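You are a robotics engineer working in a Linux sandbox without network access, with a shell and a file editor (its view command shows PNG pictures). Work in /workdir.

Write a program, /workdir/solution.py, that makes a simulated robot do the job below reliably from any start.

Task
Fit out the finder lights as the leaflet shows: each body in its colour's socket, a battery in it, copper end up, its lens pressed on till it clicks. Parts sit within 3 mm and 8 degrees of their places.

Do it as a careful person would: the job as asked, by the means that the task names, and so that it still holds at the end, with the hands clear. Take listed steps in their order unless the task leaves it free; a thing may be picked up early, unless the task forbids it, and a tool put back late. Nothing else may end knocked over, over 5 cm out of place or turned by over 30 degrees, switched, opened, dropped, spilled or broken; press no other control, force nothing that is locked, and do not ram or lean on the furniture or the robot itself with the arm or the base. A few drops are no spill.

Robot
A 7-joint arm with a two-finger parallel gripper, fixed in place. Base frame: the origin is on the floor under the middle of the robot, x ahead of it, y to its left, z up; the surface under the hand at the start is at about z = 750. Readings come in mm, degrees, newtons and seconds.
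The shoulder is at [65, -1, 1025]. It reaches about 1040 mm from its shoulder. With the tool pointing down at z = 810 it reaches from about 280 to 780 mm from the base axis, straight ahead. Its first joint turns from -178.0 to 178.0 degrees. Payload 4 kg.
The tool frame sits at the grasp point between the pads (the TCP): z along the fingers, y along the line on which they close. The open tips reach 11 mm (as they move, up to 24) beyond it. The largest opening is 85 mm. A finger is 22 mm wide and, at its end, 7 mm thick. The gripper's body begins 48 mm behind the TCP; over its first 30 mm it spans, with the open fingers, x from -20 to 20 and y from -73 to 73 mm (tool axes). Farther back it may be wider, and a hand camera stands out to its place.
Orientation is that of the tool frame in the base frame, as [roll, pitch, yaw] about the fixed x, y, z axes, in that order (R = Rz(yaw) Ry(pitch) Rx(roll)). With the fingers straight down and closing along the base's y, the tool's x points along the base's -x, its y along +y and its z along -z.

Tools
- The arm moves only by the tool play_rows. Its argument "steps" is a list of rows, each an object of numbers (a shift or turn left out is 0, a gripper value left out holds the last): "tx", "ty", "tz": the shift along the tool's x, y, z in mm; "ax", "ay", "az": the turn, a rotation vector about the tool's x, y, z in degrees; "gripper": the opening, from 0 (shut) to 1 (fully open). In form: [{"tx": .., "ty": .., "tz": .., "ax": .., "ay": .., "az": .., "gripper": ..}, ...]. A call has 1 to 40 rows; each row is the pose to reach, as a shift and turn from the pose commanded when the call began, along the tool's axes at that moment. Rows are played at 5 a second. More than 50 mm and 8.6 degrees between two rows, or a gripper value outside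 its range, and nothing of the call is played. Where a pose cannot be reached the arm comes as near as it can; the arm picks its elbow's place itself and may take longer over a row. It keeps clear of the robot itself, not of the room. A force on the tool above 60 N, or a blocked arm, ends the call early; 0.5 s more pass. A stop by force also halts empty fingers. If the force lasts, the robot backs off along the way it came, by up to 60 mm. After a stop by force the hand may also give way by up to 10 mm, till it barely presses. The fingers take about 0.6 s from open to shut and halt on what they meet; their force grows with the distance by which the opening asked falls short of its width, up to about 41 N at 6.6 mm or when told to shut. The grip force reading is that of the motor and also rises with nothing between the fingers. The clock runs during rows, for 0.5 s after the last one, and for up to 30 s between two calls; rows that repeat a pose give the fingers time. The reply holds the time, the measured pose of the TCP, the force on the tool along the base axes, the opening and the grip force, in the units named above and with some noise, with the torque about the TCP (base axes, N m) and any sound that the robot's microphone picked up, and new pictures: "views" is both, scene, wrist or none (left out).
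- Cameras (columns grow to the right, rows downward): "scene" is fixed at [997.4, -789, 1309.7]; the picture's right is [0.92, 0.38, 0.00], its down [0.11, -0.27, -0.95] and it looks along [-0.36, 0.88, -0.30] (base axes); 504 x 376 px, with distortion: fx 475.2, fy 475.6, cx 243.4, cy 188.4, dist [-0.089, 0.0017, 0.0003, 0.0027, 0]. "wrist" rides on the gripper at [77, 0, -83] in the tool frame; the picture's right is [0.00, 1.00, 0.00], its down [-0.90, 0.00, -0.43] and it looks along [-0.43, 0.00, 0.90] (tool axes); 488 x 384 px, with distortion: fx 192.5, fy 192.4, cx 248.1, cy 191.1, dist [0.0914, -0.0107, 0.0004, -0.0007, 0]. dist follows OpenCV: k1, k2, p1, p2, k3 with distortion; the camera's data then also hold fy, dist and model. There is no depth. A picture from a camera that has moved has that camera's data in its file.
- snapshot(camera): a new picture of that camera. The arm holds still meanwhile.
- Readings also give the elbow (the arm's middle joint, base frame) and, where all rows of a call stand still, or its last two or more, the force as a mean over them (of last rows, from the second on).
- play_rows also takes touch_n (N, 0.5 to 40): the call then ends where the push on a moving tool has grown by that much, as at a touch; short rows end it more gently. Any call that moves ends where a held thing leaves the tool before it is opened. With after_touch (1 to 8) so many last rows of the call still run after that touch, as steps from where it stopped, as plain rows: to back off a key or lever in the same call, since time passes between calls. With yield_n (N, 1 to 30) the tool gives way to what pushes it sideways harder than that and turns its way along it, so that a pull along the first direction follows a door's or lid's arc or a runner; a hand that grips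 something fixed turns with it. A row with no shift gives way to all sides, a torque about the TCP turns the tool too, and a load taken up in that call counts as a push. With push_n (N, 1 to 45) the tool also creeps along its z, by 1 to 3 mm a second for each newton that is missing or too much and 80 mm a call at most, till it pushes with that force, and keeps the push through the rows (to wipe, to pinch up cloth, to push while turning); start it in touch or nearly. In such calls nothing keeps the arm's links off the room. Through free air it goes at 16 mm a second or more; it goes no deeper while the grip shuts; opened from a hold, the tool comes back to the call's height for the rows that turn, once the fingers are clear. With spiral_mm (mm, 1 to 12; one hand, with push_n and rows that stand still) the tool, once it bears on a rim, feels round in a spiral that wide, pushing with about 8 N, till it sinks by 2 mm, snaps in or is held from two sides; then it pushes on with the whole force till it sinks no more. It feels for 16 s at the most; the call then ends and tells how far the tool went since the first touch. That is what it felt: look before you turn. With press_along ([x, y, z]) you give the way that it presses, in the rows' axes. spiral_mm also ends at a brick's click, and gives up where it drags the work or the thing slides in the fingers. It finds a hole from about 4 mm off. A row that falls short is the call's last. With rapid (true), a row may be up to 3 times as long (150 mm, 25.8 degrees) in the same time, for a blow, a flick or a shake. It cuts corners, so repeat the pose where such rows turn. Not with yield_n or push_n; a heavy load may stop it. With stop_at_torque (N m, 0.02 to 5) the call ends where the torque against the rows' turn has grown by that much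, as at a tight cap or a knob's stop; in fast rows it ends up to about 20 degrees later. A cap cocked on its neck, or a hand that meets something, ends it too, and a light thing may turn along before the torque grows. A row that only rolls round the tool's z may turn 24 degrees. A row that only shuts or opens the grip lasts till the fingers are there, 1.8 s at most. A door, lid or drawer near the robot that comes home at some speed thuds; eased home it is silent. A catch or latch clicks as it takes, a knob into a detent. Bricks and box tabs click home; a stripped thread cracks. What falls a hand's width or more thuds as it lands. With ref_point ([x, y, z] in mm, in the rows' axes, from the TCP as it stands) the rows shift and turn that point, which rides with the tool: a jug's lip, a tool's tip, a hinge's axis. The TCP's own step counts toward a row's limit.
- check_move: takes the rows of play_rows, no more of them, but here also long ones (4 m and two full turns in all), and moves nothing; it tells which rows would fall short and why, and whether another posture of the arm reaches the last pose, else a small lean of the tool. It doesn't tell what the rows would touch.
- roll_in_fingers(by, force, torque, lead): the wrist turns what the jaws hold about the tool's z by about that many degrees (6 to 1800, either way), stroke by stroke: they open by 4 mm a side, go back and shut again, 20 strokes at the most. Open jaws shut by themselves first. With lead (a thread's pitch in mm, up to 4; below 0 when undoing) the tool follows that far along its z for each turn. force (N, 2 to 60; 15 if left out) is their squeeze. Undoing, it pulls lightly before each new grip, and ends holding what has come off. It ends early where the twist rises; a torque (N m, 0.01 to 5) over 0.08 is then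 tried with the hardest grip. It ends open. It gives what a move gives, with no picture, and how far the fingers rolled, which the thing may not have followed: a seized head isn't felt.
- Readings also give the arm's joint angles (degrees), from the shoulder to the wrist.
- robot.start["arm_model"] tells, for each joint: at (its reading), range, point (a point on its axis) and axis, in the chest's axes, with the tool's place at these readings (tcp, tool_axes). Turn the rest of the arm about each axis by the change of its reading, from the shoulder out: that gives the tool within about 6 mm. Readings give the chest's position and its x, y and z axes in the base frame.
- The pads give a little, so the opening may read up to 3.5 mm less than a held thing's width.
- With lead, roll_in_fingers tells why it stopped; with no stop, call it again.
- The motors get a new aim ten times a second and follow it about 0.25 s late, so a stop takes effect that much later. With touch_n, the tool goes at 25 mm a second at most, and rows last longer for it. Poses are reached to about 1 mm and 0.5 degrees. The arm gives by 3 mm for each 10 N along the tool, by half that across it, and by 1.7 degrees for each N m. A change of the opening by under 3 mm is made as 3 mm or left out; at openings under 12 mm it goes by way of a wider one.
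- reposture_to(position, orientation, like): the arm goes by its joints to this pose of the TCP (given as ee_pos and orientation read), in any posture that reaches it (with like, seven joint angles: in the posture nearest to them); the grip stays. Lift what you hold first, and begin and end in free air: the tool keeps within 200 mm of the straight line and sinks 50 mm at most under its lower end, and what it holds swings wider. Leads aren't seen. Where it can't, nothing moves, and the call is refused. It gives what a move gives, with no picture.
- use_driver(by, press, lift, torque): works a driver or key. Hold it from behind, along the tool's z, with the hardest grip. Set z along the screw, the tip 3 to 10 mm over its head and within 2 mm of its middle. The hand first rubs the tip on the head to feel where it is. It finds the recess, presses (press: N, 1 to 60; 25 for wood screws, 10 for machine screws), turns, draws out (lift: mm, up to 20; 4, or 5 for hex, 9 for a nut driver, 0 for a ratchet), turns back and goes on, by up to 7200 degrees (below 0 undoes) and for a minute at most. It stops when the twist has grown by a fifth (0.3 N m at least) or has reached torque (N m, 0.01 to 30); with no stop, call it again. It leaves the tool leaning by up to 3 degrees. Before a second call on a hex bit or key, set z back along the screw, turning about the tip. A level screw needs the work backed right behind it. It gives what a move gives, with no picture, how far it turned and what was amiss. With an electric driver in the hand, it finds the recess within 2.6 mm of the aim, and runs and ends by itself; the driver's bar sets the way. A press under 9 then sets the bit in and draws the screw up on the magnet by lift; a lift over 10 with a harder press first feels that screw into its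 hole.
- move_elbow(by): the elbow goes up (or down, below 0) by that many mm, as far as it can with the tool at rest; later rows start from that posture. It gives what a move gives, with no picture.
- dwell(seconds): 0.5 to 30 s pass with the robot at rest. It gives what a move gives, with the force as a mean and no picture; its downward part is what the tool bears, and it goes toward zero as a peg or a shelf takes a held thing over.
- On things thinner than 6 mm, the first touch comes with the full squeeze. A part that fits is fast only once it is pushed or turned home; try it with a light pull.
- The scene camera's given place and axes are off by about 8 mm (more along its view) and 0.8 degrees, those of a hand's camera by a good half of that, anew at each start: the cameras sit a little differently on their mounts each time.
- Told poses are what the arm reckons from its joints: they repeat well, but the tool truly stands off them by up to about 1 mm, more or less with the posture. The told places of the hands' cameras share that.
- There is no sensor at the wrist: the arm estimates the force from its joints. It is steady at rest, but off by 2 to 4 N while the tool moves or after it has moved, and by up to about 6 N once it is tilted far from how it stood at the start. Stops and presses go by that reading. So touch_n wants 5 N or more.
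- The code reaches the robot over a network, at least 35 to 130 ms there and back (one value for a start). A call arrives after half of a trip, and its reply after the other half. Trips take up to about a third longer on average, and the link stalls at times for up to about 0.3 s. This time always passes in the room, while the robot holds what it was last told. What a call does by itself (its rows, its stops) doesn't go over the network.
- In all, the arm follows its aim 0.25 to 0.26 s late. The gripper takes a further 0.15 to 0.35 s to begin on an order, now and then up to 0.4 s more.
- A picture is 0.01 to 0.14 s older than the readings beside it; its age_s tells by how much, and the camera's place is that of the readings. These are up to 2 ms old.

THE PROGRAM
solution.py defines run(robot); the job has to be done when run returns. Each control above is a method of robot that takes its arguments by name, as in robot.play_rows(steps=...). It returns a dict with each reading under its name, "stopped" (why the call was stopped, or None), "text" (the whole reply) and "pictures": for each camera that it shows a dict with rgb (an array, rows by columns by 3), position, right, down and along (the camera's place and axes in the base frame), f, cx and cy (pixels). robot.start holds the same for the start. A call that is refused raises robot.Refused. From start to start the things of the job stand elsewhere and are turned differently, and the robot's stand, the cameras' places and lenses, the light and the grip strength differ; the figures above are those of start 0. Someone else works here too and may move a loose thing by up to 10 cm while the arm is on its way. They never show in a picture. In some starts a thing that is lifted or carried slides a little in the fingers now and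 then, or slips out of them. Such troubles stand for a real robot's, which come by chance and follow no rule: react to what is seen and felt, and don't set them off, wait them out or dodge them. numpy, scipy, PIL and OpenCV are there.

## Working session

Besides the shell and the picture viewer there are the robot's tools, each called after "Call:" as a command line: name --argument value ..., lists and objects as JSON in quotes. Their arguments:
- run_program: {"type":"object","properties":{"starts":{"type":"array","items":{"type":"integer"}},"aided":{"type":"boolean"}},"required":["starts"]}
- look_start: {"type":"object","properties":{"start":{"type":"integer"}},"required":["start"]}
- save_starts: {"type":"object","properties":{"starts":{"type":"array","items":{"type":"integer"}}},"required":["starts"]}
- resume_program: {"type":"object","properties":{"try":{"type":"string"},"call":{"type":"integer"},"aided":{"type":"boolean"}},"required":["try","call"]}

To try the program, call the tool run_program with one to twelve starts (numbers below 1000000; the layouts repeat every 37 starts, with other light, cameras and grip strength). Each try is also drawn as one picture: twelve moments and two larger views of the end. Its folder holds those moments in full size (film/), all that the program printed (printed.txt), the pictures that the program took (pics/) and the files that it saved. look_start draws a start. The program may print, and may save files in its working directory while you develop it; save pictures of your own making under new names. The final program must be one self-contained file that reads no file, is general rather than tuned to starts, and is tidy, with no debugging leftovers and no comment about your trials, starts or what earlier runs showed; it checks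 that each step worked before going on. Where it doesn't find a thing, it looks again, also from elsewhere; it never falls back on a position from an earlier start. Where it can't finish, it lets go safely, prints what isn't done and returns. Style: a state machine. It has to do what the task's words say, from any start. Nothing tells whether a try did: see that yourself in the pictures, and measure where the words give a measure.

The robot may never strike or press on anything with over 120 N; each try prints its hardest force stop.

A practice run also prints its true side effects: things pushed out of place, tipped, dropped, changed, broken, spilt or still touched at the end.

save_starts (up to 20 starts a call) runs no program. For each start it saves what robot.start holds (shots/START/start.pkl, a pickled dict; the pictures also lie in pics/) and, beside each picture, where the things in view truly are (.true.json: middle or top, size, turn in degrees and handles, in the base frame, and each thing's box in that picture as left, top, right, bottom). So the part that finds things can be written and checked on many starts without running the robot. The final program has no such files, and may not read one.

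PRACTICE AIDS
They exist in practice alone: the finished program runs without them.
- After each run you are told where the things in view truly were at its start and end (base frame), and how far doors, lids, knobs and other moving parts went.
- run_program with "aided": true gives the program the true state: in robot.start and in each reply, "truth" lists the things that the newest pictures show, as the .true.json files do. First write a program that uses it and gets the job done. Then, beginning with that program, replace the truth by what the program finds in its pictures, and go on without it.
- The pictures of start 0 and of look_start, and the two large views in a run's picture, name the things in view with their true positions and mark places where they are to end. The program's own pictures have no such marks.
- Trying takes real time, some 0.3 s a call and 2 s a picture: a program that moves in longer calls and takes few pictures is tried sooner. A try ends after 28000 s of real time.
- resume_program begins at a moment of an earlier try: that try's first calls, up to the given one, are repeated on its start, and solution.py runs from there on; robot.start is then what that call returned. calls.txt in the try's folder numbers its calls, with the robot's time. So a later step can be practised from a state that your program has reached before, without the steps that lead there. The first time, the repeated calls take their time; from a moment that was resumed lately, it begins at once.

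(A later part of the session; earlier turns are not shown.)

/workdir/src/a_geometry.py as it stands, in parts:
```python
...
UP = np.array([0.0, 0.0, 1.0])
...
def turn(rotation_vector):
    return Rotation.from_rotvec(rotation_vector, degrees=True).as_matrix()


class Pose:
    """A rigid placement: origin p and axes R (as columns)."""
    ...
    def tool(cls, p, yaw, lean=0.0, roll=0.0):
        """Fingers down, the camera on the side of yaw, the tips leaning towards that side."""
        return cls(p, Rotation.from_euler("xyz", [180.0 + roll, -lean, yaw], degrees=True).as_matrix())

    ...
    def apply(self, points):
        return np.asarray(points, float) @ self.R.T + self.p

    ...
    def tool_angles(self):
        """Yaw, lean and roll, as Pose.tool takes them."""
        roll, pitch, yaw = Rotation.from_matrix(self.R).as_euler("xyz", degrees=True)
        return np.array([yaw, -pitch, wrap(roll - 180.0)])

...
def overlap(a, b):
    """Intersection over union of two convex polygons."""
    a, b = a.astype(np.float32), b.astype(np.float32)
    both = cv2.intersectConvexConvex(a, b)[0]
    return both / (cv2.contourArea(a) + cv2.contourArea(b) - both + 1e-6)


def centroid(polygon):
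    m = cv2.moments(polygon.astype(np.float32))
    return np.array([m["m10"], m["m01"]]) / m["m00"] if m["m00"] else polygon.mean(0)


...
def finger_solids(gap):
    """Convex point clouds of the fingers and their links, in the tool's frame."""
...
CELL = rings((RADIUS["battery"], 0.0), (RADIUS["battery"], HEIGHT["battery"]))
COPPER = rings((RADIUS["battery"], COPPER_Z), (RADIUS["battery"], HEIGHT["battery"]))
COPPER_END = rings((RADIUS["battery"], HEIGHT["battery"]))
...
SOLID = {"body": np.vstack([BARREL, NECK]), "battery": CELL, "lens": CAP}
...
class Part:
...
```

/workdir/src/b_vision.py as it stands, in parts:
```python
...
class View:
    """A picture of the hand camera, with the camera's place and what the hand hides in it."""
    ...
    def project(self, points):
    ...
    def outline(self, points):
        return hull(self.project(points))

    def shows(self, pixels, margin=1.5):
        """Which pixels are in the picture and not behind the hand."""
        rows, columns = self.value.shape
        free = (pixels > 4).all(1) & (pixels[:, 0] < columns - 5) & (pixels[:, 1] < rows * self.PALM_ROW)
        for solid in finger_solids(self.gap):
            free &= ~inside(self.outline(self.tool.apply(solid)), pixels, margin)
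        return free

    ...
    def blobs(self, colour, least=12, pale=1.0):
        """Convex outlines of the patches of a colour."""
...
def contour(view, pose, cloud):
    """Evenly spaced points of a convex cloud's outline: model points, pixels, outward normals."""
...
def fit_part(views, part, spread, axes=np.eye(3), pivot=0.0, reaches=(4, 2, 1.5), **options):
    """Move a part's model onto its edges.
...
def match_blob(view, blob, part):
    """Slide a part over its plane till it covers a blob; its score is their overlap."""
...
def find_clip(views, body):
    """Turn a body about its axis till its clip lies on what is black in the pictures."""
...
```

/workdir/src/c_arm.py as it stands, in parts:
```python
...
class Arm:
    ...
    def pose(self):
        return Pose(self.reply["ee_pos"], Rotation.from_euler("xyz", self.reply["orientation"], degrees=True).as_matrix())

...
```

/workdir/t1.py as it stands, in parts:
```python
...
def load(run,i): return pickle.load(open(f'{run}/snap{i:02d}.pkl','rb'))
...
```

```bash
cd /workdir && ls runs runs/007_start5 && head -150 runs/007_start5/printed.txt
```

```text
runs:
002_start1
004_start5
005_start5
006_start5
007_start5

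runs/007_start5:
calls.txt
film
film.png
log.pkl
pics
printed.txt
solution.py
mount [-0.33 -6.43  4.9   0.17 -0.3  -0.22] [553.04 248.67 782.72] -89.98 0.9989785495403473
[12] survey
tray [  0. -54.] [('blue body', [439.1, 486.6, 752.7], 177, 0.52), ('battery', [438.7, 160.5, 754.7], 0, 0.54), ('purple body', [562.9, 426.6, 752.7], -76, 0.57), ('battery', [439.1, 247.8, 754.7], 0, 0.67), ('battery', [439.1, 336.2, 754.7], 0, 0.67), ('battery', [438.6, 205.1, 754.7], 0, 0.67), ('battery', [439.1, 292.1, 754.7], 0, 0.72), ('red body', [500.8, 456.7, 752.7], 13, 0.82), ('yellow body', [438.6, 427.0, 752.7], -49, 0.9), ('red lens', [497.0, 456.3, 752.7], 0, 0.91), ('blue lens', [500.6, 40.6, 752.7], 0, 0.92), ('purple lens', [562.8, 71.2, 752.7], 0, 0.93), ('green lens', [565.7, 489.3, 752.7], 0, 0.95), ('yellow lens', [562.8, 10.9, 752.7], 0, 0.95)]
[18] approach
red body plan (12.577169730230496, 0) seen [500.8 456.3 752.7] 0.4 21.8 0.65
[20] approach
red body plan (34.420346059575735, 0) seen [501.  456.2 752.8] 0.3 0.1 0.78
  gripped foot [ 0.22  1.4  44.3 ] d [ 0.17  1.73 -0.14] dtop [ 0.26  1.71 -0.14] rot [-0.  -0.2 -0.2] 0.82 24.0
  free foot [ 0.59  0.75 44.23] d [ 0.37 -0.65 -0.07] dtop [ 0.75 -0.61 -0.07] rot [ 0.1 -0.7 -0.9] 0.89 24.0
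  tight foot [ 0.69  0.75 44.36] d [ 0.47 -0.65  0.06] dtop [ 0.65 -0.61  0.06] rot [ 0.1 -0.3 -0.9] 0.87 24.0
dock [553.17 248.61 782.82] -90.01 1.0
  above foot [ 0.38  0.88 44.2 ] d [-0.31  0.13 -0.16] dtop [-0.26  0.13 -0.16] rot [-0.  -0.1  0.1] 0.86 24.0
  touched False left -0.3 side [-0.3 -0.6] [0.2, 0.1, 3.7]
  body top [ 0.14 -0.49  0.8 ] tilt 0.7 yaw -1.3 0.86
[34] approach
yellow body plan (-49.46410064211689, 0) seen [438.5 426.4 752.8] 0.7 -0.6 0.85
  gripped foot [-0.32  0.16 44.99] d [-0.58  0.45  0.02] dtop [-0.4   0.47  0.02] rot [ 0.  -0.3 -0.6] 0.87 24.0
  free foot [-0.14  1.09 44.61] d [ 0.19  0.93 -0.38] dtop [ 0.53  0.91 -0.37] rot [-0.  -0.7  0.8] 0.85 24.0
  tight foot [-0.19  1.13 44.98] d [ 0.14  0.97 -0.01] dtop [ 0.26  0.95 -0.01] rot [-0.  -0.2  0.7] 0.86 24.0
dock [552.87 248.37 782.5 ] -89.99 0.97
  above foot [-0.48  1.15 44.87] d [-0.3   0.02 -0.11] dtop [-0.27 -0.02 -0.11] rot [-0.1 -0.1 -0.6] 0.86 24.0
  touched False left 0.6 side [ 0.2 -0.3] [1.1, -0.5, 4.9]
  body top [ 0.79 -0.4   0.43] tilt 1.4 yaw 0.2 0.97
[48] survey
tray [  0. -54.] [('purple body', [562.9, 426.8, 752.5], -76, 0.53), ('battery', [438.5, 160.4, 754.5], 0, 0.54), ('battery', [438.8, 336.2, 754.5], 0, 0.61), ('blue body', [438.7, 486.6, 752.5], -20, 0.63), ('battery', [438.8, 292.0, 754.5], 0, 0.63), ('battery', [438.7, 247.6, 754.5], 0, 0.65), ('battery', [438.0, 205.2, 754.5], 0, 0.67), ('green lens', [437.7, 10.7, 752.5], 0, 0.83), ('red lens', [437.5, 71.1, 752.5], 0, 0.91), ('purple lens', [562.5, 70.6, 752.5], 0, 0.92), ('blue lens', [500.5, 40.4, 752.5], 0, 0.93), ('yellow lens', [562.6, 10.5, 752.5], 0, 0.96)]
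[54] survey
tray [  0. -54.] [('battery', [438.1, 161.2, 754.5], 0, 0.54), ('blue body', [439.1, 486.5, 752.5], -20, 0.62), ('battery', [439.1, 336.0, 754.5], 0, 0.63), ('battery', [438.2, 205.4, 754.5], 0, 0.68), ('battery', [439.1, 291.9, 754.5], 0, 0.73), ('battery', [439.0, 247.4, 754.5], 0, 0.75), ('green body', [563.4, 486.6, 752.5], 80, 0.83), ('red lens', [437.8, 71.3, 752.5], 0, 0.84), ('green lens', [438.0, 11.1, 752.5], 0, 0.85), ('purple body', [563.4, 426.6, 752.5], -75, 0.85), ('purple lens', [562.4, 71.1, 752.5], 0, 0.94), ('blue lens', [500.6, 40.3, 752.5], 0, 0.94), ('yellow lens', [562.8, 10.3, 752.5], 0, 0.96)]
[60] approach
green body plan (79.6696916937377, 5) seen [563.7 487.  752.5] 0.5 -0.2 0.68
  gripped foot [-2.87  2.27 45.34] d [-0.35  2.62 -0.03] dtop [-0.18  2.63 -0.01] rot [-0.  -0.3  0.5] 0.8 24.0
  free foot [-2.17  0.76 45.05] d [ 0.7  -1.51 -0.29] dtop [ 1.1  -1.42 -0.25] rot [ 0.3 -0.8 -0.8] 0.86 24.0
  tight foot [-2.22  0.73 45.42] d [ 0.66 -1.54  0.08] dtop [ 0.78 -1.45  0.09] rot [ 0.2 -0.2 -0.7] 0.85 24.0
dock [552.81 248.67 782.74] -90.01 1.0
  above foot [-2.01  0.7  45.41] d [ 0.2  -0.03 -0.01] dtop [ 0.17  0.02 -0.01] rot [0.1 0.1 0.5] 0.74 24.0
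  touched False left 0.0 side [0.5 0. ] [-0.4, 0.0, 6.7]
  body top [0.8  0.2  0.09] tilt 1.3 yaw -1.5 0.87
[74] approach
blue body plan (-19.807644895775944, 0) seen [438.7 486.4 752.8] 0.5 -0.2 0.75
  gripped foot [-0.52  0.78 44.89] d [-0.18  0.78  0.06] dtop [0.02 0.75 0.06] rot [-0.1 -0.4 -0.4] 0.83 24.0
  free foot [-0.32  0.9  44.15] d [ 0.2   0.12 -0.74] dtop [ 0.52  0.08 -0.73] rot [-0.1 -0.6  0.4] 0.85 24.0
  tight foot [-0.61  0.89 44.82] d [-0.09  0.12 -0.07] dtop [-0.    0.09 -0.07] rot [-0.1 -0.2  0.4] 0.85 24.0
dock [552.86 248.44 782.65] -90.01 0.98
  above foot [-0.86  0.94 44.72] d [-0.26  0.05 -0.1 ] dtop [-0.09 -0.01 -0.1 ] rot [-0.1 -0.3 -0.3] 0.92 24.0
  touched False left 0.3 side [-0.1  0. ] [-0.8, -1.6, 3.8]
  body top [ 0.52 -0.07  0.4 ] tilt 0.8 yaw 0.0 0.94
[88] approach
purple body plan (-75.47416485755659, 5) seen [562.7 426.7 752.7] 0.7 0.3 0.51
  gripped foot [-2.61 -0.36 45.33] d [-0.04 -0.79 -0.06] dtop [-0.01 -0.82 -0.06] rot [-0.  -0.1 -0.5] 0.43 24.0
  free foot [-2.1   0.67 44.23] d [ 0.51  1.03 -1.1 ] dtop [ 1.1   1.14 -1.04] rot [ 0.2 -1.1  0.4] 0.82 24.0
  tight foot [-2.54  0.64 45.26] d [ 0.07  1.   -0.07] dtop [ 0.15  1.1  -0.06] rot [ 0.2 -0.2  0.5] 0.77 24.0
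dock [552.67 248.71 782.88] -90.0 1.0
  above foot [-2.54  0.84 45.23] d [-0.01  0.21 -0.03] dtop [ 0.03  0.23 -0.02] rot [ 0.1 -0.1 -0.2] 0.68 24.0
  touched False left -0.2 side [ 0.4 -0.3] [-0.9, 0.8, 5.1]
  body top [ 0.45 -0.11  0.66] tilt 0.7 yaw -0.2 0.88
[102] approach
battery plan (-0.004232636400786305, 0) seen [439.5 336.4 754.9] 0.7 -0.0 0.48
  gripped foot [-0.13  1.21 54.16] d [-0.04  1.01  0.02] dtop [-0.04  1.01  0.02] rot [0. 0. 0.] 0.43 14.1
  free foot [-1.9   0.58 54.88] d [-1.77 -0.63  0.72] dtop [-1.08 -0.47  0.73] rot [ 0.3 -1.3  0. ] 0.49 14.1
  tight foot [-1.29  0.57 54.17] d [-1.15 -0.64  0.01] dtop [-1.03 -0.52  0.01] rot [ 0.2 -0.2  0. ] 0.38 14.1
dock [553.12 248.41 782.87] -90.05 1.0
  body top [-0.31 -0.15 -0.01] tilt 0.6 yaw -1.7 0.95
  above foot [-0.26  0.94 54.27] d [1.03 0.38 0.1 ] dtop [0.97 0.34 0.1 ] rot [-0.1  0.1 -0. ] 0.4 14.1
  touched False left 8.4 side [ 0.3 -0.2] [-0.4, 0.5, 2.9]
  verify [-0.23  0.03  2.99] 0.96
[116] approach
battery plan (-0.045775277035062345, 0) seen [438.9 292.1 754.8] 0.5 -0.0 0.48
  gripped foot [ 0.29  1.12 54.59] d [0.23 1.04 0.03] dtop [0.23 1.04 0.03] rot [ 0.  0. -0.] 0.45 14.1
  free foot [-1.51  1.35 55.71] d [-1.8   0.23  1.12] dtop [-1.39  0.24  1.12] rot [ 0.  -0.8 -0. ] 0.43 14.1
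  tight foot [-0.19  1.51 54.63] d [-0.48  0.39  0.04] dtop [-0.43  0.4   0.04] rot [ 0.  -0.1 -0. ] 0.42 14.1
dock [552.85 248.59 782.63] -90.0 0.93
  body top [ 0.39 -0.23 -0.  ] tilt 0.6 yaw -1.5 0.91
  above foot [-0.1   0.92 54.63] d [ 0.09 -0.59 -0.  ] dtop [ 0.04 -0.38  0.  ] rot [0.4 0.1 0. ] 0.38 14.1
  touched False left 8.3 side [0.2 0.1] [1.4, -1.1, 0.6]
  verify [-0.26  0.23  4.19] 0.88
[130] approach
battery plan (-0.00021445451115198466, 0) seen [438.8 248.3 754.6] 0.9 -0.0 0.47
  gripped foot [-0.92  2.21 54.51] d [-1.01  1.96  0.02] dtop [-1.01  1.96  0.02] rot [-0.  0.  0.] 0.55 14.1
  free foot [-1.86  1.74 55.65] d [-0.94 -0.47  1.14] dtop [-0.87 -0.37  1.14] rot [ 0.2 -0.1 -0. ] 0.51 14.1
  tight foot [-1.26  1.82 54.53] d [-0.33 -0.39  0.02] dtop [-0.33 -0.26  0.02] rot [ 0.2 -0.  -0. ] 0.51 14.1
dock [552.82 248.48 782.9 ] -89.99 0.98
  body top [0.57 0.05 0.  ] tilt 0.8 yaw -0.1 0.86
  above foot [-0.36  1.37 54.59] d [ 0.9  -0.45  0.06] dtop [ 0.82 -0.32  0.06] rot [ 0.2  0.2 -0. ] 0.34 14.1
  touched False left 8.1 side [-0.5 -0.3] [-0.3, -0.8, 0.6]
  verify [-0.27  0.25  4.12] 1.0
[144] approach
battery plan (0.006502423491710374, 0) seen [438.7 204.2 754.9] 1.4 -0.0 0.53
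  gripped foot [-0.1   1.13 54.16] d [0.26 1.09 0.03] dtop [0.26 1.09 0.03] rot [0. 0. 0.] 0.42 14.1
  free foot [-1.19  1.03 55.2 ] d [-1.09 -0.1   1.05] dtop [-0.9  -0.07  1.05] rot [ 0.1 -0.4  0. ] 0.43 14.1
  tight foot [-0.29  1.16 54.21] d [-0.19  0.03  0.05] dtop [-0.15  0.08  0.05] rot [ 0.1 -0.1  0. ] 0.39 14.1
dock [553.28 248.76 782.76] -89.97 1.0
  body top [ 0.75  0.04 -0.03] tilt 1.0 yaw 0.2 0.92
  above foot [-0.29  0.74 54.19] d [ 0.01 -0.43 -0.01] dtop [-0.06 -0.29 -0.01] rot [0.3 0.1 0. ] 0.35 14.1
  touched False left 8.7 side [-0.1 -0. ] [0.6, 0.6, 1.2]
  verify [-0.29  0.12  4.47] 1.0
[158] approach
battery plan (0.034592024831823664, 0) seen [438.4 160.8 754.7] 0.6 -0.0 0.49
  gripped foot [-0.75  2.04 54.18] d [-0.71  1.63  0.02] dtop [-0.71  1.62  0.02] rot [-0.  0. -0.] 0.47 14.1
  free foot [-0.92  1.88 55.43] d [-0.17 -0.17  1.25] dtop [-0.6  -0.1   1.25] rot [0.1 0.8 0. ] 0.63 14.1
  tight foot [-0.66  1.89 54.22] d [ 0.09 -0.16  0.04] dtop [ 0.06 -0.08  0.04] rot [0.1 0.1 0. ] 0.59 14.1
dock [553.02 248.5  783.13] -89.97 1.0
  body top [0.09 0.15 0.01] tilt 0.3 yaw -0.4 0.92
  above foot [ 0.36  1.26 54.3 ] d [ 1.02 -0.62  0.08] dtop [ 0.95 -0.51  0.08] rot [0.2 0.1 0. ] 0.4 14.1
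  touched False left 8.1 side [-0.2  0.1] [-0.7, -1.1, 2.0]
  verify [-0.27  0.25  4.25] 1.0
[172] approach
red lens plan (0.025947201374762585, 0) seen [438.8  70.8 753.1] 1.3 -0.0 0.94
  gripped foot [-0.46  1.31 25.96] d [-0.51  0.88 -0.12] dtop [-0.53  0.88 -0.12] rot [-0.  0. -0.] 0.82 25.5
  free foot [ 0.42  1.09 25.39] d [ 0.88 -0.22 -0.57] dtop [ 0.96 -0.25 -0.57] rot [-0.  -0.2 -0. ] 0.89 25.5
  tight foot [ 0.02  1.11 25.83] d [ 0.48 -0.2  -0.13] dtop [ 0.44 -0.22 -0.13] rot [-0.   0.1 -0. ] 0.88 25.5
dock [553.3  248.45 782.62] -90.03 1.0
  body top [ 1.06 -0.23 -0.03] tilt 1.7 yaw -1.2 0.67
  above foot [-0.79  1.22 25.64] d [-0.81  0.11 -0.19] dtop [-0.83  0.1  -0.19] rot [-0.  0.  0.] 0.64 25.5
  touched True left 2.4 side [0.7 0.3] [-0.6, -0.8, 2.0]
    [184 insert] ['heard: snap'] [555.6, 345.6, 826.2] 25.5
  pressed 0.8 [-3.6, -5.9, 19.7] False
  verify [-0.3   0.44  0.7 ] 0.91
[188] approach
[190] survey
tray [  0. -54.] [('green lens', [437.8, 10.8, 752.6], 0, 0.84), ('blue lens', [500.6, 40.7, 752.6], 0, 0.92), ('purple lens', [562.5, 71.2, 752.6], 0, 0.94), ('yellow lens', [562.6, 10.8, 752.6], 0, 0.96)]
[196] approach
[198] survey
tray [  0. -54.] [('green lens', [438.0, 10.6, 752.6], 0, 0.84), ('blue lens', [500.8, 40.4, 752.6], 0, 0.91), ('purple lens', [562.9, 70.7, 752.6], 0, 0.93), ('yellow lens', [563.0, 10.5, 752.6], 0, 0.95)]
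[204] approach
[206] survey
tray [  0. -54.] [('green lens', [438.4, 10.8, 752.6], 0, 0.82), ('blue lens', [500.9, 40.6, 752.6], 0, 0.92), ('purple lens', [563.1, 70.9, 752.6], 0, 0.93), ('yellow lens', [563.1, 10.8, 752.6], 0, 0.96)]
[212] approach
[214] survey
tray [  0. -54.] [('green lens', [438.2, 11.0, 752.6], 0, 0.85), ('purple lens', [562.6, 70.9, 752.6], 0, 0.93), ('blue lens', [500.6, 40.7, 752.6], 0, 0.94), ('yellow lens', [562.7, 10.9, 752.6], 0, 0.97)]
[220] approach
[222] survey
tray [  0. -54.] [('green lens', [438.0, 11.1, 752.6], 0, 0.81), ('blue lens', [500.8, 40.5, 752.6], 0, 0.93), ('purple lens', [562.4, 71.4, 752.6], 0, 0.93), ('yellow lens', [562.9, 10.6, 752.6], 0, 0.96)]
[228] approach
[230] survey
tray [  0. -54.] [('green lens', [437.9, 11.2, 752.6], 0, 0.84), ('purple lens', [562.8, 71.0, 752.6], 0, 0.92), ('blue lens', [500.7, 40.7, 752.6], 0, 0.93), ('yellow lens', [562.9, 10.9, 752.6], 0, 0.96)]
[236] approach
[238] survey
tray [  0. -54.] [('green lens', [438.2, 10.9, 752.6], 0, 0.81), ('purple lens', [562.7, 71.0, 752.6], 0, 0.92), ('blue lens', [500.7, 40.7, 752.6], 0, 0.92), ('yellow lens', [562.8, 10.8, 752.6], 0, 0.96)]
[244] approach
[246] survey
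tray [  0. -54.] [('green lens', [438.4, 11.0, 752.6], 0, 0.85), ('blue lens', [500.8, 40.7, 752.6], 0, 0.93), ('purple lens', [562.8, 71.1, 752.6], 0, 0.94), ('yellow lens', [563.0, 11.0, 752.6], 0, 0.95)]
[252] approach
[254] survey
tray [  0. -54.] [('green lens', [438.3, 11.1, 752.6], 0, 0.85), ('blue lens', [500.7, 40.9, 752.6], 0, 0.92), ('purple lens', [562.7, 70.9, 752.6], 0, 0.92), ('yellow lens', [562.8, 11.1, 752.6], 0, 0.96)]
[260] approach
[262] survey
not done: too many attempts to find the parts
```

```bash
cd /workdir && ls runs/007_start5/pics | head -100 | tr '\n' ' '; cat t1.py; cat mont.py; cat devlib.py; sed -n 185,192p runs/007_start5/calls.txt | cut -c1-300
```

```text
000_scene.json 000_scene.png 000_wrist.json 000_wrist.png 004_wrist.json 004_wrist.png 006_wrist.json 006_wrist.png 009_wrist.json 009_wrist.png 011_wrist.json 011_wrist.png 014_wrist.json 014_wrist.png 016_wrist.json 016_wrist.png 019_wrist.json 019_wrist.png 021_wrist.json 021_wrist.png 024_wrist.json 024_wrist.png 026_wrist.json 026_wrist.png 031_wrist.json 031_wrist.png 033_wrist.json 033_wrist.png 036_wrist.json 036_wrist.png 041_wrist.json 041_wrist.png 043_wrist.json 043_wrist.png 048_wrist.json 048_wrist.png 050_wrist.json 050_wrist.png 053_wrist.json 053_wrist.png 058_wrist.json 058_wrist.png 060_wrist.json 060_wrist.png 062_wrist.json 062_wrist.png 065_wrist.json 065_wrist.png 068_wrist.json 068_wrist.png 070_wrist.json 070_wrist.png 072_wrist.json 072_wrist.png 075_wrist.json 075_wrist.png 079_wrist.json 079_wrist.png 082_wrist.json 082_wrist.png 084_wrist.json 084_wrist.png 089_wrist.json 089_wrist.png 092_wrist.json 092_wrist.png 096_wrist.json 096_wrist.png 099_wrist.json 099_wrist.png 101_wrist.json 101_wrist.png 106_wrist.json 106_wrist.png 108_wrist.json 108_wrist.png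 113_wrist.json 113_wrist.png 115_wrist.json 115_wrist.png 118_wrist.json 118_wrist.png 122_wrist.json 122_wrist.png 125_wrist.json 125_wrist.png 129_wrist.json 129_wrist.png 131_wrist.json 131_wrist.png 134_wrist.json 134_wrist.png 138_wrist.json 138_wrist.png 141_wrist.json 141_wrist.png 145_wrist.json 145_wrist.png 147_wrist.json 147_wrist.png import pickle,time,sys
exec(open('src/a_geometry.py').read()+open('src/b_vision.py').read())
def load(run,i): return pickle.load(open(f'{run}/snap{i:02d}.pkl','rb'))
def mk(d,M=np.zeros(6)): return View(d['pictures']['wrist'],Pose(d['ee_pos'],Rotation.from_euler('xyz',d['orientation'],degrees=True).as_matrix()),d['finger_gap'],M)
np.set_printoptions(precision=2,suppress=True,linewidth=200)
if __name__=='__main__':
    r='runs/006_start5'
    V=[mk(load(r,i)) for i in range(42)]
    t=time.time(); dock,cols=find_dock(V[0],784); print(dock.p,dock.yaw,cols,time.time()-t)
    t=time.time(); dock,M,sc=fit_dock(V[:8],dock,(14,10,5,2,1.5),mount=np.zeros(6)); print(dock.p,dock.yaw,M,sc,time.time()-t)
    for v in V: v.correct(M)
    t=time.time(); print('tray',find_tray([V[0],V[12],V[32]],dock),time.time()-t)
    for i in (0,1,2,5,19,20):
        d,_,sc=fit_dock([V[i]],dock,(3,1.5)); print(i,d.p,d.yaw,sc)
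    fl=dock.p[2]-30
    for i in (0,5,12,13,14,24,32):
        v=V[i]; t=time.time()
        for c in PAINT:
            for b in v.blobs(c,30):
                H=[match_blob(v,b,Part(k,c,Pose([0,0,fl+(2 if k=='battery' else 0)]))) for k in (('battery',) if c=='copper' else ('body','lens'))]
                p=max(H,key=lambda p:p.score)
                if p.score<.6: continue
                s=p.score
                if p.kind=='body': p=find_clip([v],p)
                q=fit_part([v],p,[5,5,.3,.1,.1,15])
                print(i,p.name,[round(h.score,2) for h in H],p.pose.p,round(p.pose.yaw),'->',q.pose.p,round(q.pose.yaw,1),round(q.score,2),v.shows(b).all())
        print(time.time()-t)
    T=[]
    for i in (5,8,9,11):
        v=V[i]; im=np.clip(v.rgb[...,::-1]*2.5,0,255).astype(np.uint8).copy()
        for s in finger_solids(v.gap): cv2.polylines(im,[v.outline(v.tool.apply(s)).astype(np.int32)],True,(255,255,0))
        T.append(im[150:])
    cv2.imwrite('v/a.png',cv2.resize(np.vstack([np.hstack(T[:2]),np.hstack(T[2:])]),None,fx=1.6,fy=1.6))
import sys, cv2, numpy as np
def mont(files, out, cols=4, scale=1.0):
    ims=[cv2.imread(f) for f in files]
    h=max(i.shape[0] for i in ims); w=max(i.shape[1] for i in ims)
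    rows=(len(ims)+cols-1)//cols
    M=np.zeros((rows*h,cols*w,3),np.uint8)
    for k,i in enumerate(ims):
        M[(k//cols)*h:(k//cols)*h+i.shape[0],(k%cols)*w:(k%cols)*w+i.shape[1]]=i
    if scale!=1: M=cv2.resize(M,None,fx=scale,fy=scale,interpolation=cv2.INTER_CUBIC)
    cv2.imwrite(out,M)
if __name__=='__main__':
    mont(sys.argv[4:],sys.argv[1],int(sys.argv[2]),float(sys.argv[3]))
import numpy as np, cv2, json, pickle
from scipy.spatial.transform import Rotation as Rot
def rot_of(r): return Rot.from_euler('xyz', r['orientation'], degrees=True).as_matrix()
def down(yaw, lean=0.0):
    """tool pointing down, camera side (tool x) toward direction yaw; lean>0 points the tips toward the camera side"""
    return (Rot.from_euler('z', yaw, degrees=True)*Rot.from_euler('y',-lean,degrees=True)*Rot.from_euler('x',180,degrees=True)).as_matrix()
class Arm:
    def __init__(s, robot):
        s.r=robot; s.last=robot.start; s.n=0
        s.p=np.array(s.last['ee_pos'],float); s.R=rot_of(s.last); s.g=1.0
    def rows(s, poses, g=None):
        out=[]
        for p,R in poses:
            d=s.R.T@(p-s.p); a=Rot.from_matrix(s.R.T@R).as_rotvec(degrees=True)
            row=dict(tx=d[0],ty=d[1],tz=d[2],ax=a[0],ay=a[1],az=a[2])
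            if g is not None: row['gripper']=g/85
            out.append({k:float(v) for k,v in row.items()})
        return out
    def go(s, p, R=None, g=None, step=40, hold=0, **kw):
        p=np.array(p,float); R=s.R if R is None else R
        rv=Rot.from_matrix(s.R.T@R).as_rotvec()
        n=int(max(1,np.ceil(np.linalg.norm(p-s.p)/step),np.ceil(np.degrees(np.linalg.norm(rv))/8)))
        poses=[(s.p+(p-s.p)*k/n, s.R@Rot.from_rotvec(rv*k/n).as_matrix()) for k in range(1,n+1)]+[(p,R)]*hold
        s.last=L=s.r.play_rows(steps=s.rows(poses,g),**kw)
        s.p,s.R=p,R
        err=np.array(L['ee_pos'])-p
        er=Rot.from_matrix(rot_of(L)@R.T).as_rotvec(degrees=True)
        if L['stopped'] or np.linalg.norm(err)>12 or np.linalg.norm(er)>3:
            s.p=np.array(L['ee_pos'],float); s.R=rot_of(L)
        extra=[l for l in L['text'].split('\n') if l.split(':')[0] not in ('clock','ee_pos','orientation','wrist_force','torque','finger_gap','finger_force','joint angles','elbow','chest position','chest axes',"joints allow a turn about the tool's z of")]
        print('go',np.round(p,1),g,'err',err.round(1),er.round(1),'F',L['wrist_force'],'gap',L['finger_gap'],L['finger_force'],'t',L['clock'],L['stopped'] or '',extra or '',flush=True)
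        return L
    def grip(s,g): return s.go(s.p,g=g)
    def snap(s,cam='wrist'):
        r={**s.last,**s.r.snapshot(camera=cam)}
        pickle.dump(r,open(f'snap{s.n:02d}.pkl','wb')); print('snap',s.n,r['ee_pos'],r['joint angles']); s.n+=1
        return r
185 266.2 s play_rows
186 268.1 s play_rows
187 268.1 s snapshot
188 272.0 s play_rows
189 272.1 s snapshot
190 274.7 s play_rows
191 274.8 s snapshot
192 276.9 s play_rows
```

View /workdir/runs/007_start5/film.png

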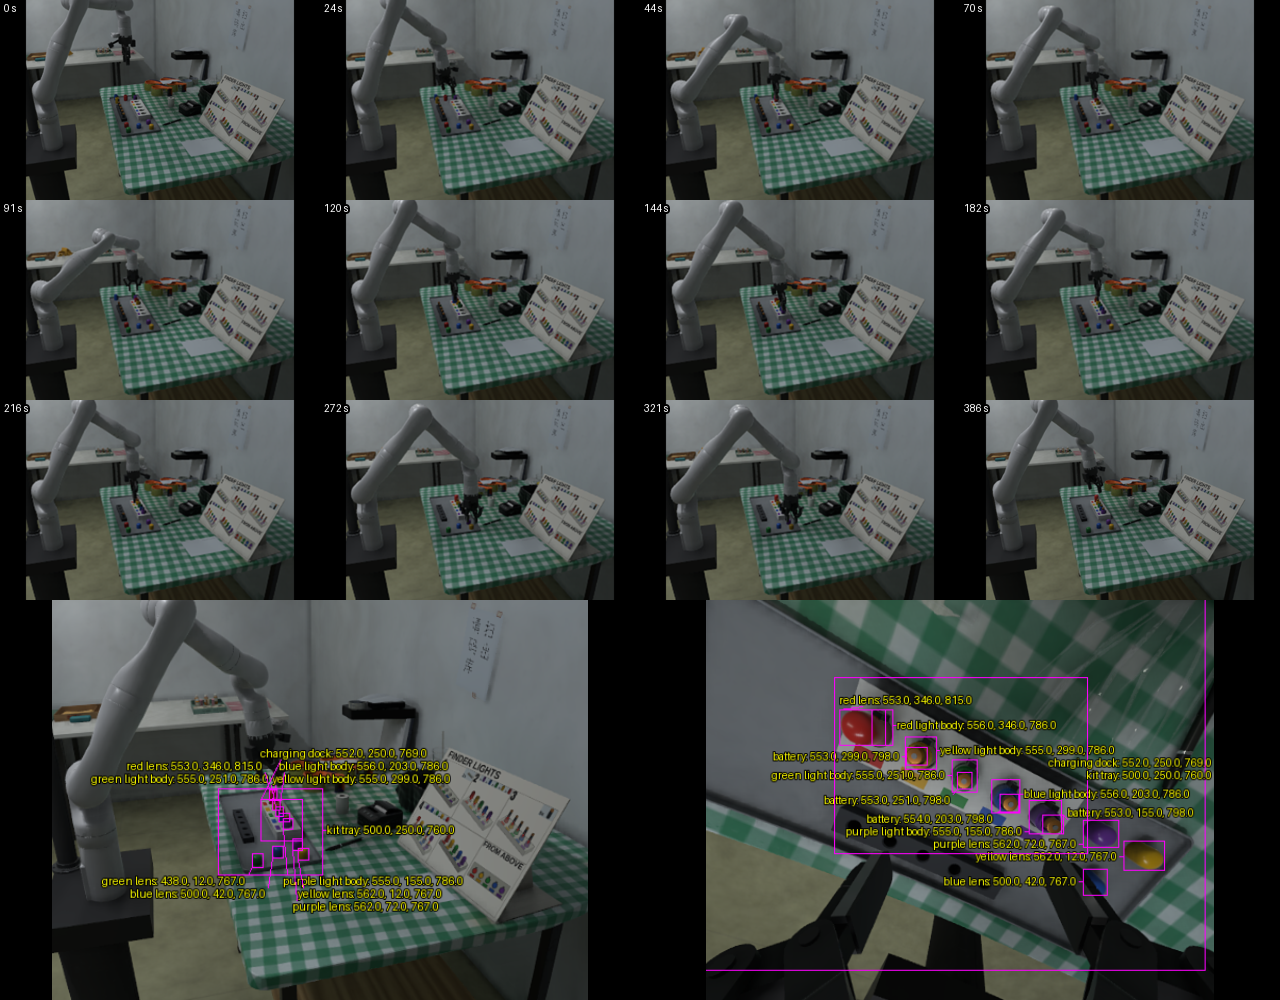

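```bash
cd /workdir && cat > rl.py <<'EOF'
import pickle,time,sys,glob,os,json
from PIL import Image
exec(''.join(open(f'/workdir/src/{f}.py').read() for f in ('a_geometry','b_vision','c_arm','d_job')))
np.set_printoptions(precision=2,suppress=True,linewidth=200)
def readlog(run):
    L=[];f=open(f'{run}/log.pkl','rb')
    while True:
        try: L.append(pickle.load(f))
        except EOFError: break
    return L
def tool_of(r): return Pose(r['ee_pos'],Rotation.from_euler('xyz',r['orientation'],degrees=True).as_matrix())
def views(run,M=np.zeros(6)):
    """dict call number -> (file, picture, last reply, state)"""
    L=readlog(run); files=sorted(glob.glob(f'{run}/pics/*_wrist.png'),key=lambda s:int(os.path.basename(s).split('_')[0])); out={}; k=0; last=None
    for e in L:
        n,name,kw,r,state=e[:5]
        if 'ee_pos' in r: last=r
        if r.get('pictures') and 'wrist' in r['pictures']:
            out[n]=(files[k],r['pictures']['wrist'],last,state,r.get('truth')); k+=1
    return out
def mkview(e,M=np.zeros(6)):
    p=dict(e[1]); p['rgb']=np.array(Image.open(e[0]).convert('RGB'))
    return View(p,tool_of(e[2]),e[2]['finger_gap'],M)
EOF
cat > t2.py <<'EOF'
exec(open('rl.py').read())
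V=views('runs/007_start5'); M=np.array([-0.33,-6.43,4.9,0.17,-0.3,-0.22])
for n in (189,): 
    v=mkview(V[n],M); print(V[n][0],v.tool.p,v.tool.tool_angles())
    for b in v.blobs('yellow',25): print(centroid(b),cv2.contourArea(b.astype(np.float32)),v.shows(b,0).mean())
    im=np.clip(v.rgb[...,::-1]*2,0,255).astype(np.uint8).copy()
    for b in v.blobs('yellow',25): cv2.polylines(im,[b.astype(np.int32)],True,(255,0,255))
    for s in finger_solids(v.gap): cv2.polylines(im,[v.outline(v.tool.apply(s)).astype(np.int32)],True,(255,255,0))
    cv2.imwrite('v/a.png',cv2.resize(im,None,fx=2.5,fy=2.5,interpolation=cv2.INTER_CUBIC))
EOF
python3 t2.py
```

```text
runs/007_start5/pics/221_wrist.png [562.7  10.5 811.5] [44.8 -0.  -0.1]
[248.11 218.25] 1177.3390771485865 1.0
```

View /workdir/v/a.png

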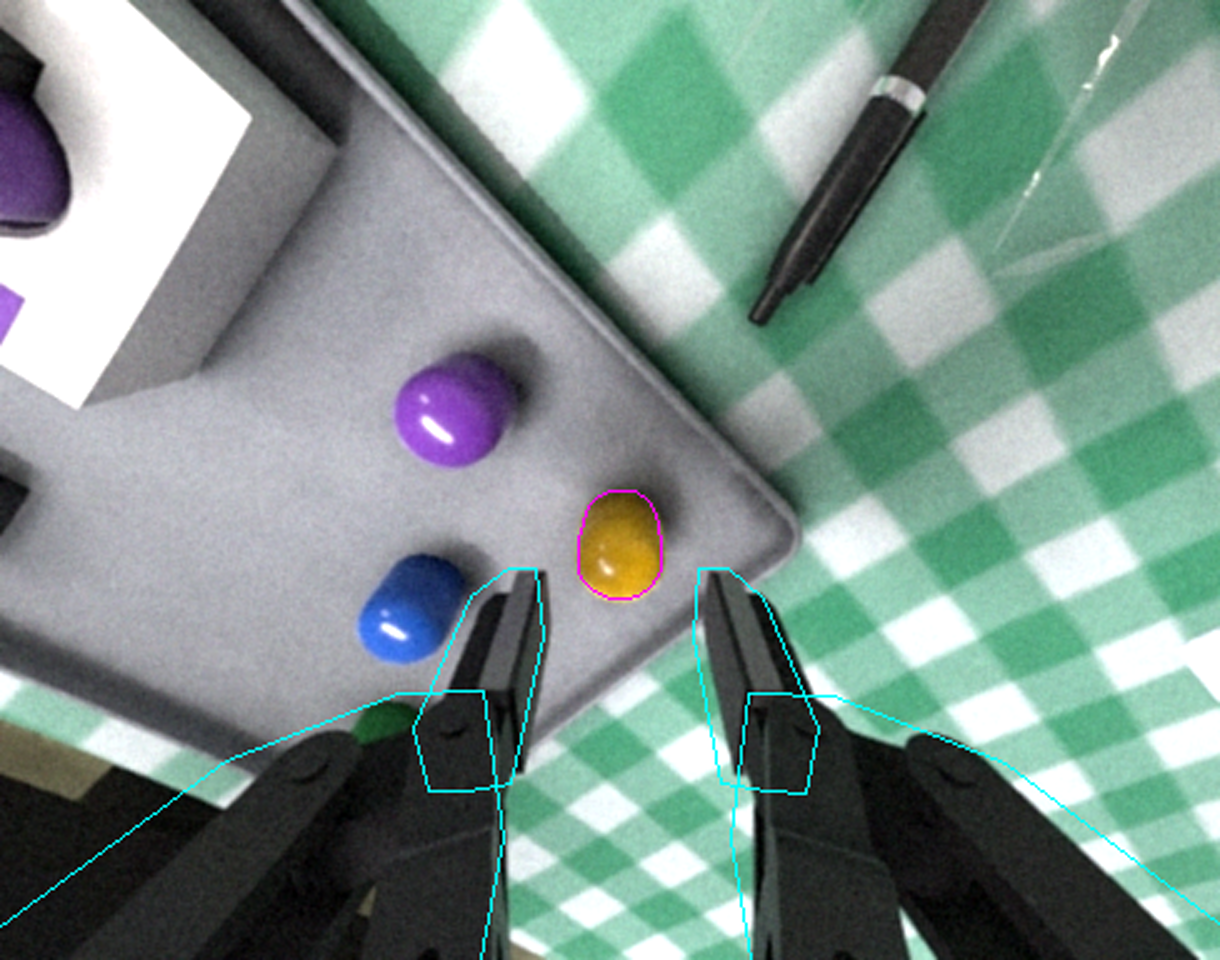

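```bash
cd /workdir && cat > t2.py <<'EOF'
exec(open('rl.py').read())
V=views('runs/007_start5'); M=np.array([-0.33,-6.43,4.9,0.17,-0.3,-0.22])
def trace(n,colour):
    v=mkview(V[n],M)
    for b in v.blobs(colour,25):
        for kind in ('body','lens'):
            g=match_blob(v,b,Part(kind,colour,Pose(UP*752.7)))
            if g.score<.5: continue
            p=find_clip([v],g) if kind=='body' else g
            p=fit_part([v],p,(5,5,.2,.1,.1,10))
            print(n,colour,kind,round(g.score,2),g.pose.p,'->',p.pose.p,round(p.pose.yaw),round(p.score,2), 'iou after', round(overlap(b,v.outline(p.pose.apply(SOLID[kind]))),2))
trace(189,'yellow')
print(sorted(V)[:12])
for n in (13,15,17):
    for c in ('red','green','blue','purple'): trace(n,c)
EOF
python3 t2.py
```

```text
189 yellow body 0.62 [569.01  16.13 752.7 ] -> [571.44  16.96 752.69] -8 0.19 iou after 0.62
189 yellow lens 0.93 [563.56  10.74 752.7 ] -> [563.    10.62 752.7 ] 0 1.0 iou after 0.93
[0, 3, 5, 7, 9, 11, 13, 15, 17, 19, 21, 25]
13 red body 0.7 [443.06  70.97 752.7 ] -> [438.82  71.3  752.7 ] -177 0.46 iou after 0.69
13 red lens 0.91 [438.08  71.35 752.7 ] -> [438.24  71.18 752.7 ] 0 0.92 iou after 0.91
13 green body 0.63 [443.37  13.03 752.7 ] -> [438.95  11.4  752.7 ] -155 0.5 iou after 0.62
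13 green lens 0.83 [438.43  10.63 752.7 ] -> [438.36  11.14 752.7 ] 0 1.0 iou after 0.83
13 blue body 0.77 [502.72  41.85 752.7 ] -> [497.91  40.45 752.7 ] -23 0.31 iou after 0.65
13 blue lens 0.9 [500.33  40.68 752.7 ] -> [500.43  41.12 752.69] 0 0.73 iou after 0.9
13 purple lens 0.5 [524.47 160.79 752.7 ] -> [519.51 160.92 752.7 ] 0 0.36 iou after 0.48
13 purple body 0.85 [561.73  70.43 752.7 ] -> [562.53  70.94 752.69] -31 0.39 iou after 0.84
13 purple lens 0.93 [562.99  71.02 752.7 ] -> [562.83  71.19 752.69] 0 1.0 iou after 0.93
15 red lens 0.59 [525.09 351.57 752.7 ] -> [528.9  351.67 752.7 ] 0 0.29 iou after 0.54
15 red body 0.95 [501.32 456.79 752.7 ] -> [500.84 456.73 752.7 ] 13 0.86 iou after 0.93
15 red lens 0.72 [499.25 466.5  752.7 ] -> [500.62 458.37 752.69] 0 0.66 iou after 0.66
15 blue body 0.63 [502.69  50.83 752.7 ] -> [502.86  53.68 752.69] -115 0.31 iou after 0.64
15 blue lens 0.92 [500.82  40.74 752.7 ] -> [500.67  40.6  752.69] 0 1.0 iou after 0.92
15 blue lens 0.56 [525.14 195.48 752.7 ] -> [520.12 196.02 752.7 ] 0 0.34 iou after 0.49
15 blue lens 0.52 [438.07 481.59 752.7 ] -> [435.5  477.13 752.7 ] 0 0.36 iou after 0.51
15 purple body 0.64 [561.8   79.57 752.7 ] -> [561.71  82.6  752.69] -77 0.32 iou after 0.65
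15 purple lens 0.92 [562.75  70.61 752.7 ] -> [562.79  70.9  752.69] 0 0.98 iou after 0.92
15 purple lens 0.5 [525.17 143.24 752.7 ] -> [519.62 141.93 752.7 ] 0 0.4 iou after 0.47
15 purple body 0.77 [561.73 427.07 752.7 ] -> [562.9  426.67 752.68] -76 0.73 iou after 0.79
15 purple lens 0.8 [562.74 435.49 752.7 ] -> [564.11 440.49 752.71] 0 0.54 iou after 0.76
17 red lens 0.52 [525.97 334.53 752.7 ] -> [520.61 333.1  752.7 ] 0 0.38 iou after 0.49
17 red body 0.86 [500.63 456.52 752.7 ] -> [500.94 456.57 752.69] 33 0.86 iou after 0.87
17 red lens 0.96 [498.43 456.27 752.7 ] -> [497.06 456.35 752.7 ] 0 0.94 iou after 0.89
17 green body 0.84 [564.42 487.31 752.7 ] -> [563.24 486.64 752.67] 80 0.95 iou after 0.85
17 green lens 0.95 [566.12 488.97 752.7 ] -> [565.71 489.35 752.71] 0 1.0 iou after 0.92
17 blue body 0.63 [437.38 488.46 752.7 ] -> [439.04 486.59 752.69] 177 0.82 iou after 0.64
17 blue lens 0.75 [432.48 489.83 752.7 ] -> [430.09 489.13 752.71] 0 0.7 iou after 0.7
17 purple lens 0.68 [564.28  71.99 752.7 ] -> [563.62  66.07 752.72] 0 0.65 iou after 0.69
17 purple body 0.87 [564.52 425.46 752.7 ] -> [563.42 426.63 752.69] 22 0.78 iou after 0.86
17 purple lens 0.94 [566.11 423.43 752.7 ] -> [565.9  422.88 752.7 ] 0 0.85 iou after 0.93
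```

```bash
cd /workdir && cat >> rl.py <<'EOF'
def zoom(v,centre,size=40,scale=6,gain=2.0,draw=()):
    c=np.round(centre).astype(int); x0,y0=c[0]-size,c[1]-size
    im=np.clip(v.rgb[...,::-1]*gain,0,255).astype(np.uint8)
    im=cv2.copyMakeBorder(im,200,200,200,200,cv2.BORDER_CONSTANT)[y0+200:y0+200+2*size,x0+200:x0+200+2*size]
    im=cv2.resize(im,None,fx=scale,fy=scale,interpolation=cv2.INTER_CUBIC)
    for pts,col in draw:
        for p in pts:
            q=((p-[x0,y0]+0.5)*scale).astype(int); cv2.circle(im,tuple(int(a) for a in q),1,col,-1)
    return im
def sheet(ims,cols,out='v/a.png'):
    while len(ims)%cols: ims=ims+[ims[0]*0]
    cv2.imwrite(out,np.vstack([np.hstack(ims[i:i+cols]) for i in range(0,len(ims),cols)]))
EOF
cat > t2.py <<'EOF'
exec(open('rl.py').read())
V=views('runs/007_start5'); M=np.array([-0.33,-6.43,4.9,0.17,-0.3,-0.22])
print([(n,V[n][3]) for n in V if 100<n<135])
ims=[]
for n in [n for n in V if 100<n<131][:8]:
    v=mkview(V[n],M)
    ims.append(zoom(v,np.array([248,235]),size=50,scale=4,gain=2.5))
sheet(ims,4)
EOF
python3 t2.py
```

```text
[(101, 'verify'), (103, 'approach'), (107, 'grasp'), (109, 'align'), (111, 'insert'), (115, 'verify'), (117, 'approach'), (121, 'grasp'), (123, 'align'), (125, 'insert'), (129, 'verify'), (131, 'approach')]
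```

View /workdir/v/a.png

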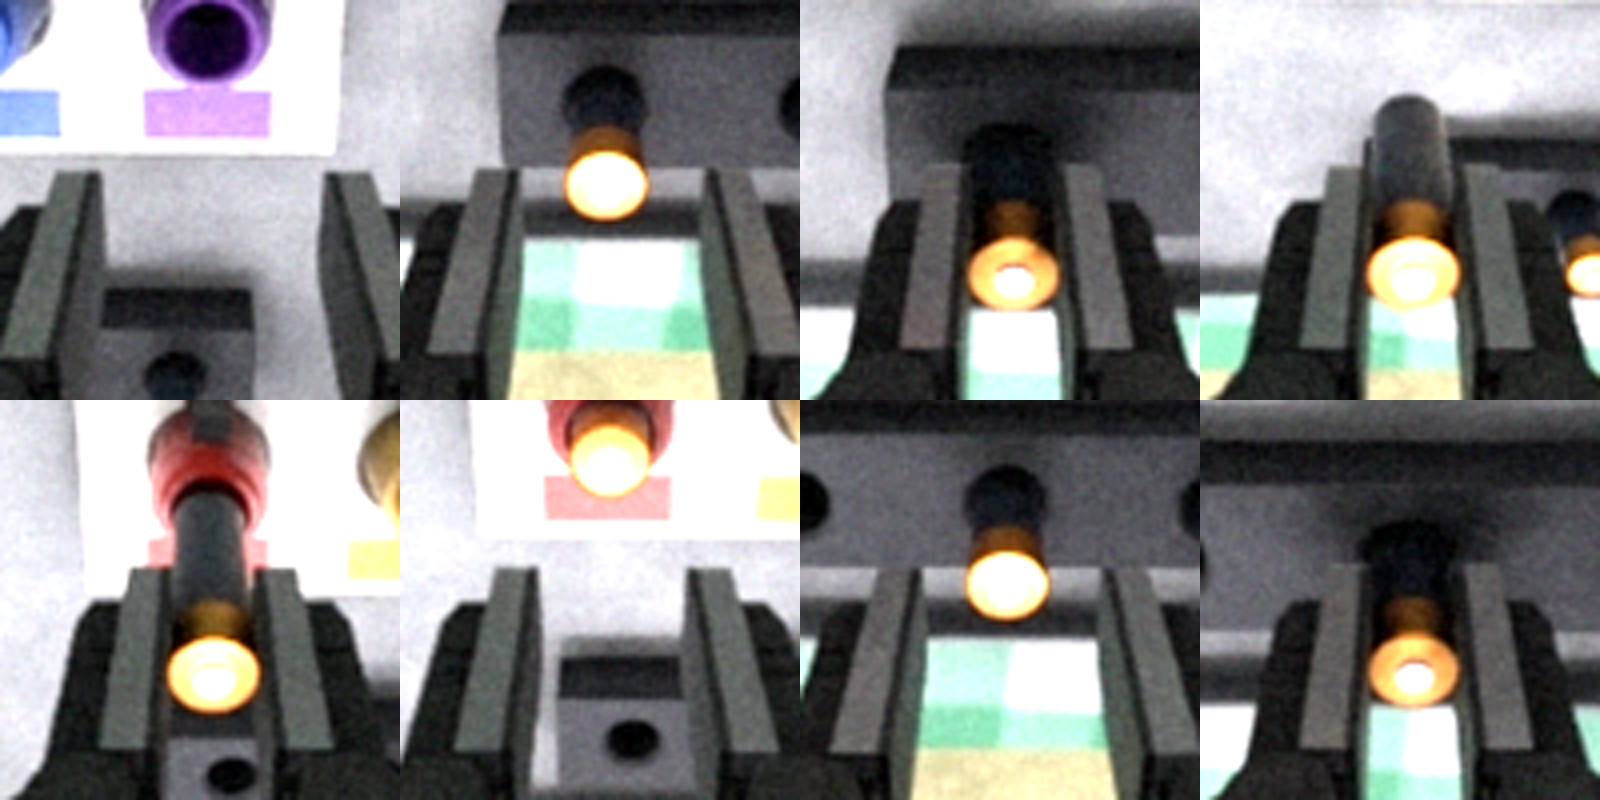

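```bash
cd /workdir && cat > t2.py <<'EOF'
exec(open('rl.py').read())
V=views('runs/007_start5'); M=np.array([-0.33,-6.43,4.9,0.17,-0.3,-0.22])
ims=[]
def draw(v,p):
    D=[]
    for cloud,col in ((COPPER_END,(255,0,0)),(COPPER,(0,255,0)),(CELL,(0,0,255))):
        D.append((contour(v,p.pose,cloud)[1],col))
    return zoom(v,v.project(p.middle),size=32,scale=8,gain=2.0,draw=D)
for n in (103,117):
    v=mkview(V[n],M); p=Part('battery','copper',Pose([438.8,336.2 if n==103 else 292.1,754.7]))
    p=fit_part([v],p,(3,3,.1,.1,.1,0)); print(p.pose.p,p.score); ims.append(draw(v,p))
for n in (107,109,111,123):
    v=mkview(V[n],M); p=Part('battery','copper',v.tool@Pose([-0.2,1,54.3],turn([180,0,0])))
    ims.append(draw(v,p))
sheet(ims,3)
EOF
python3 t2.py
```

```text
[439.37 336.4  754.69] 0.52
[437.33 292.11 754.7 ] 0.46938775510204084
```

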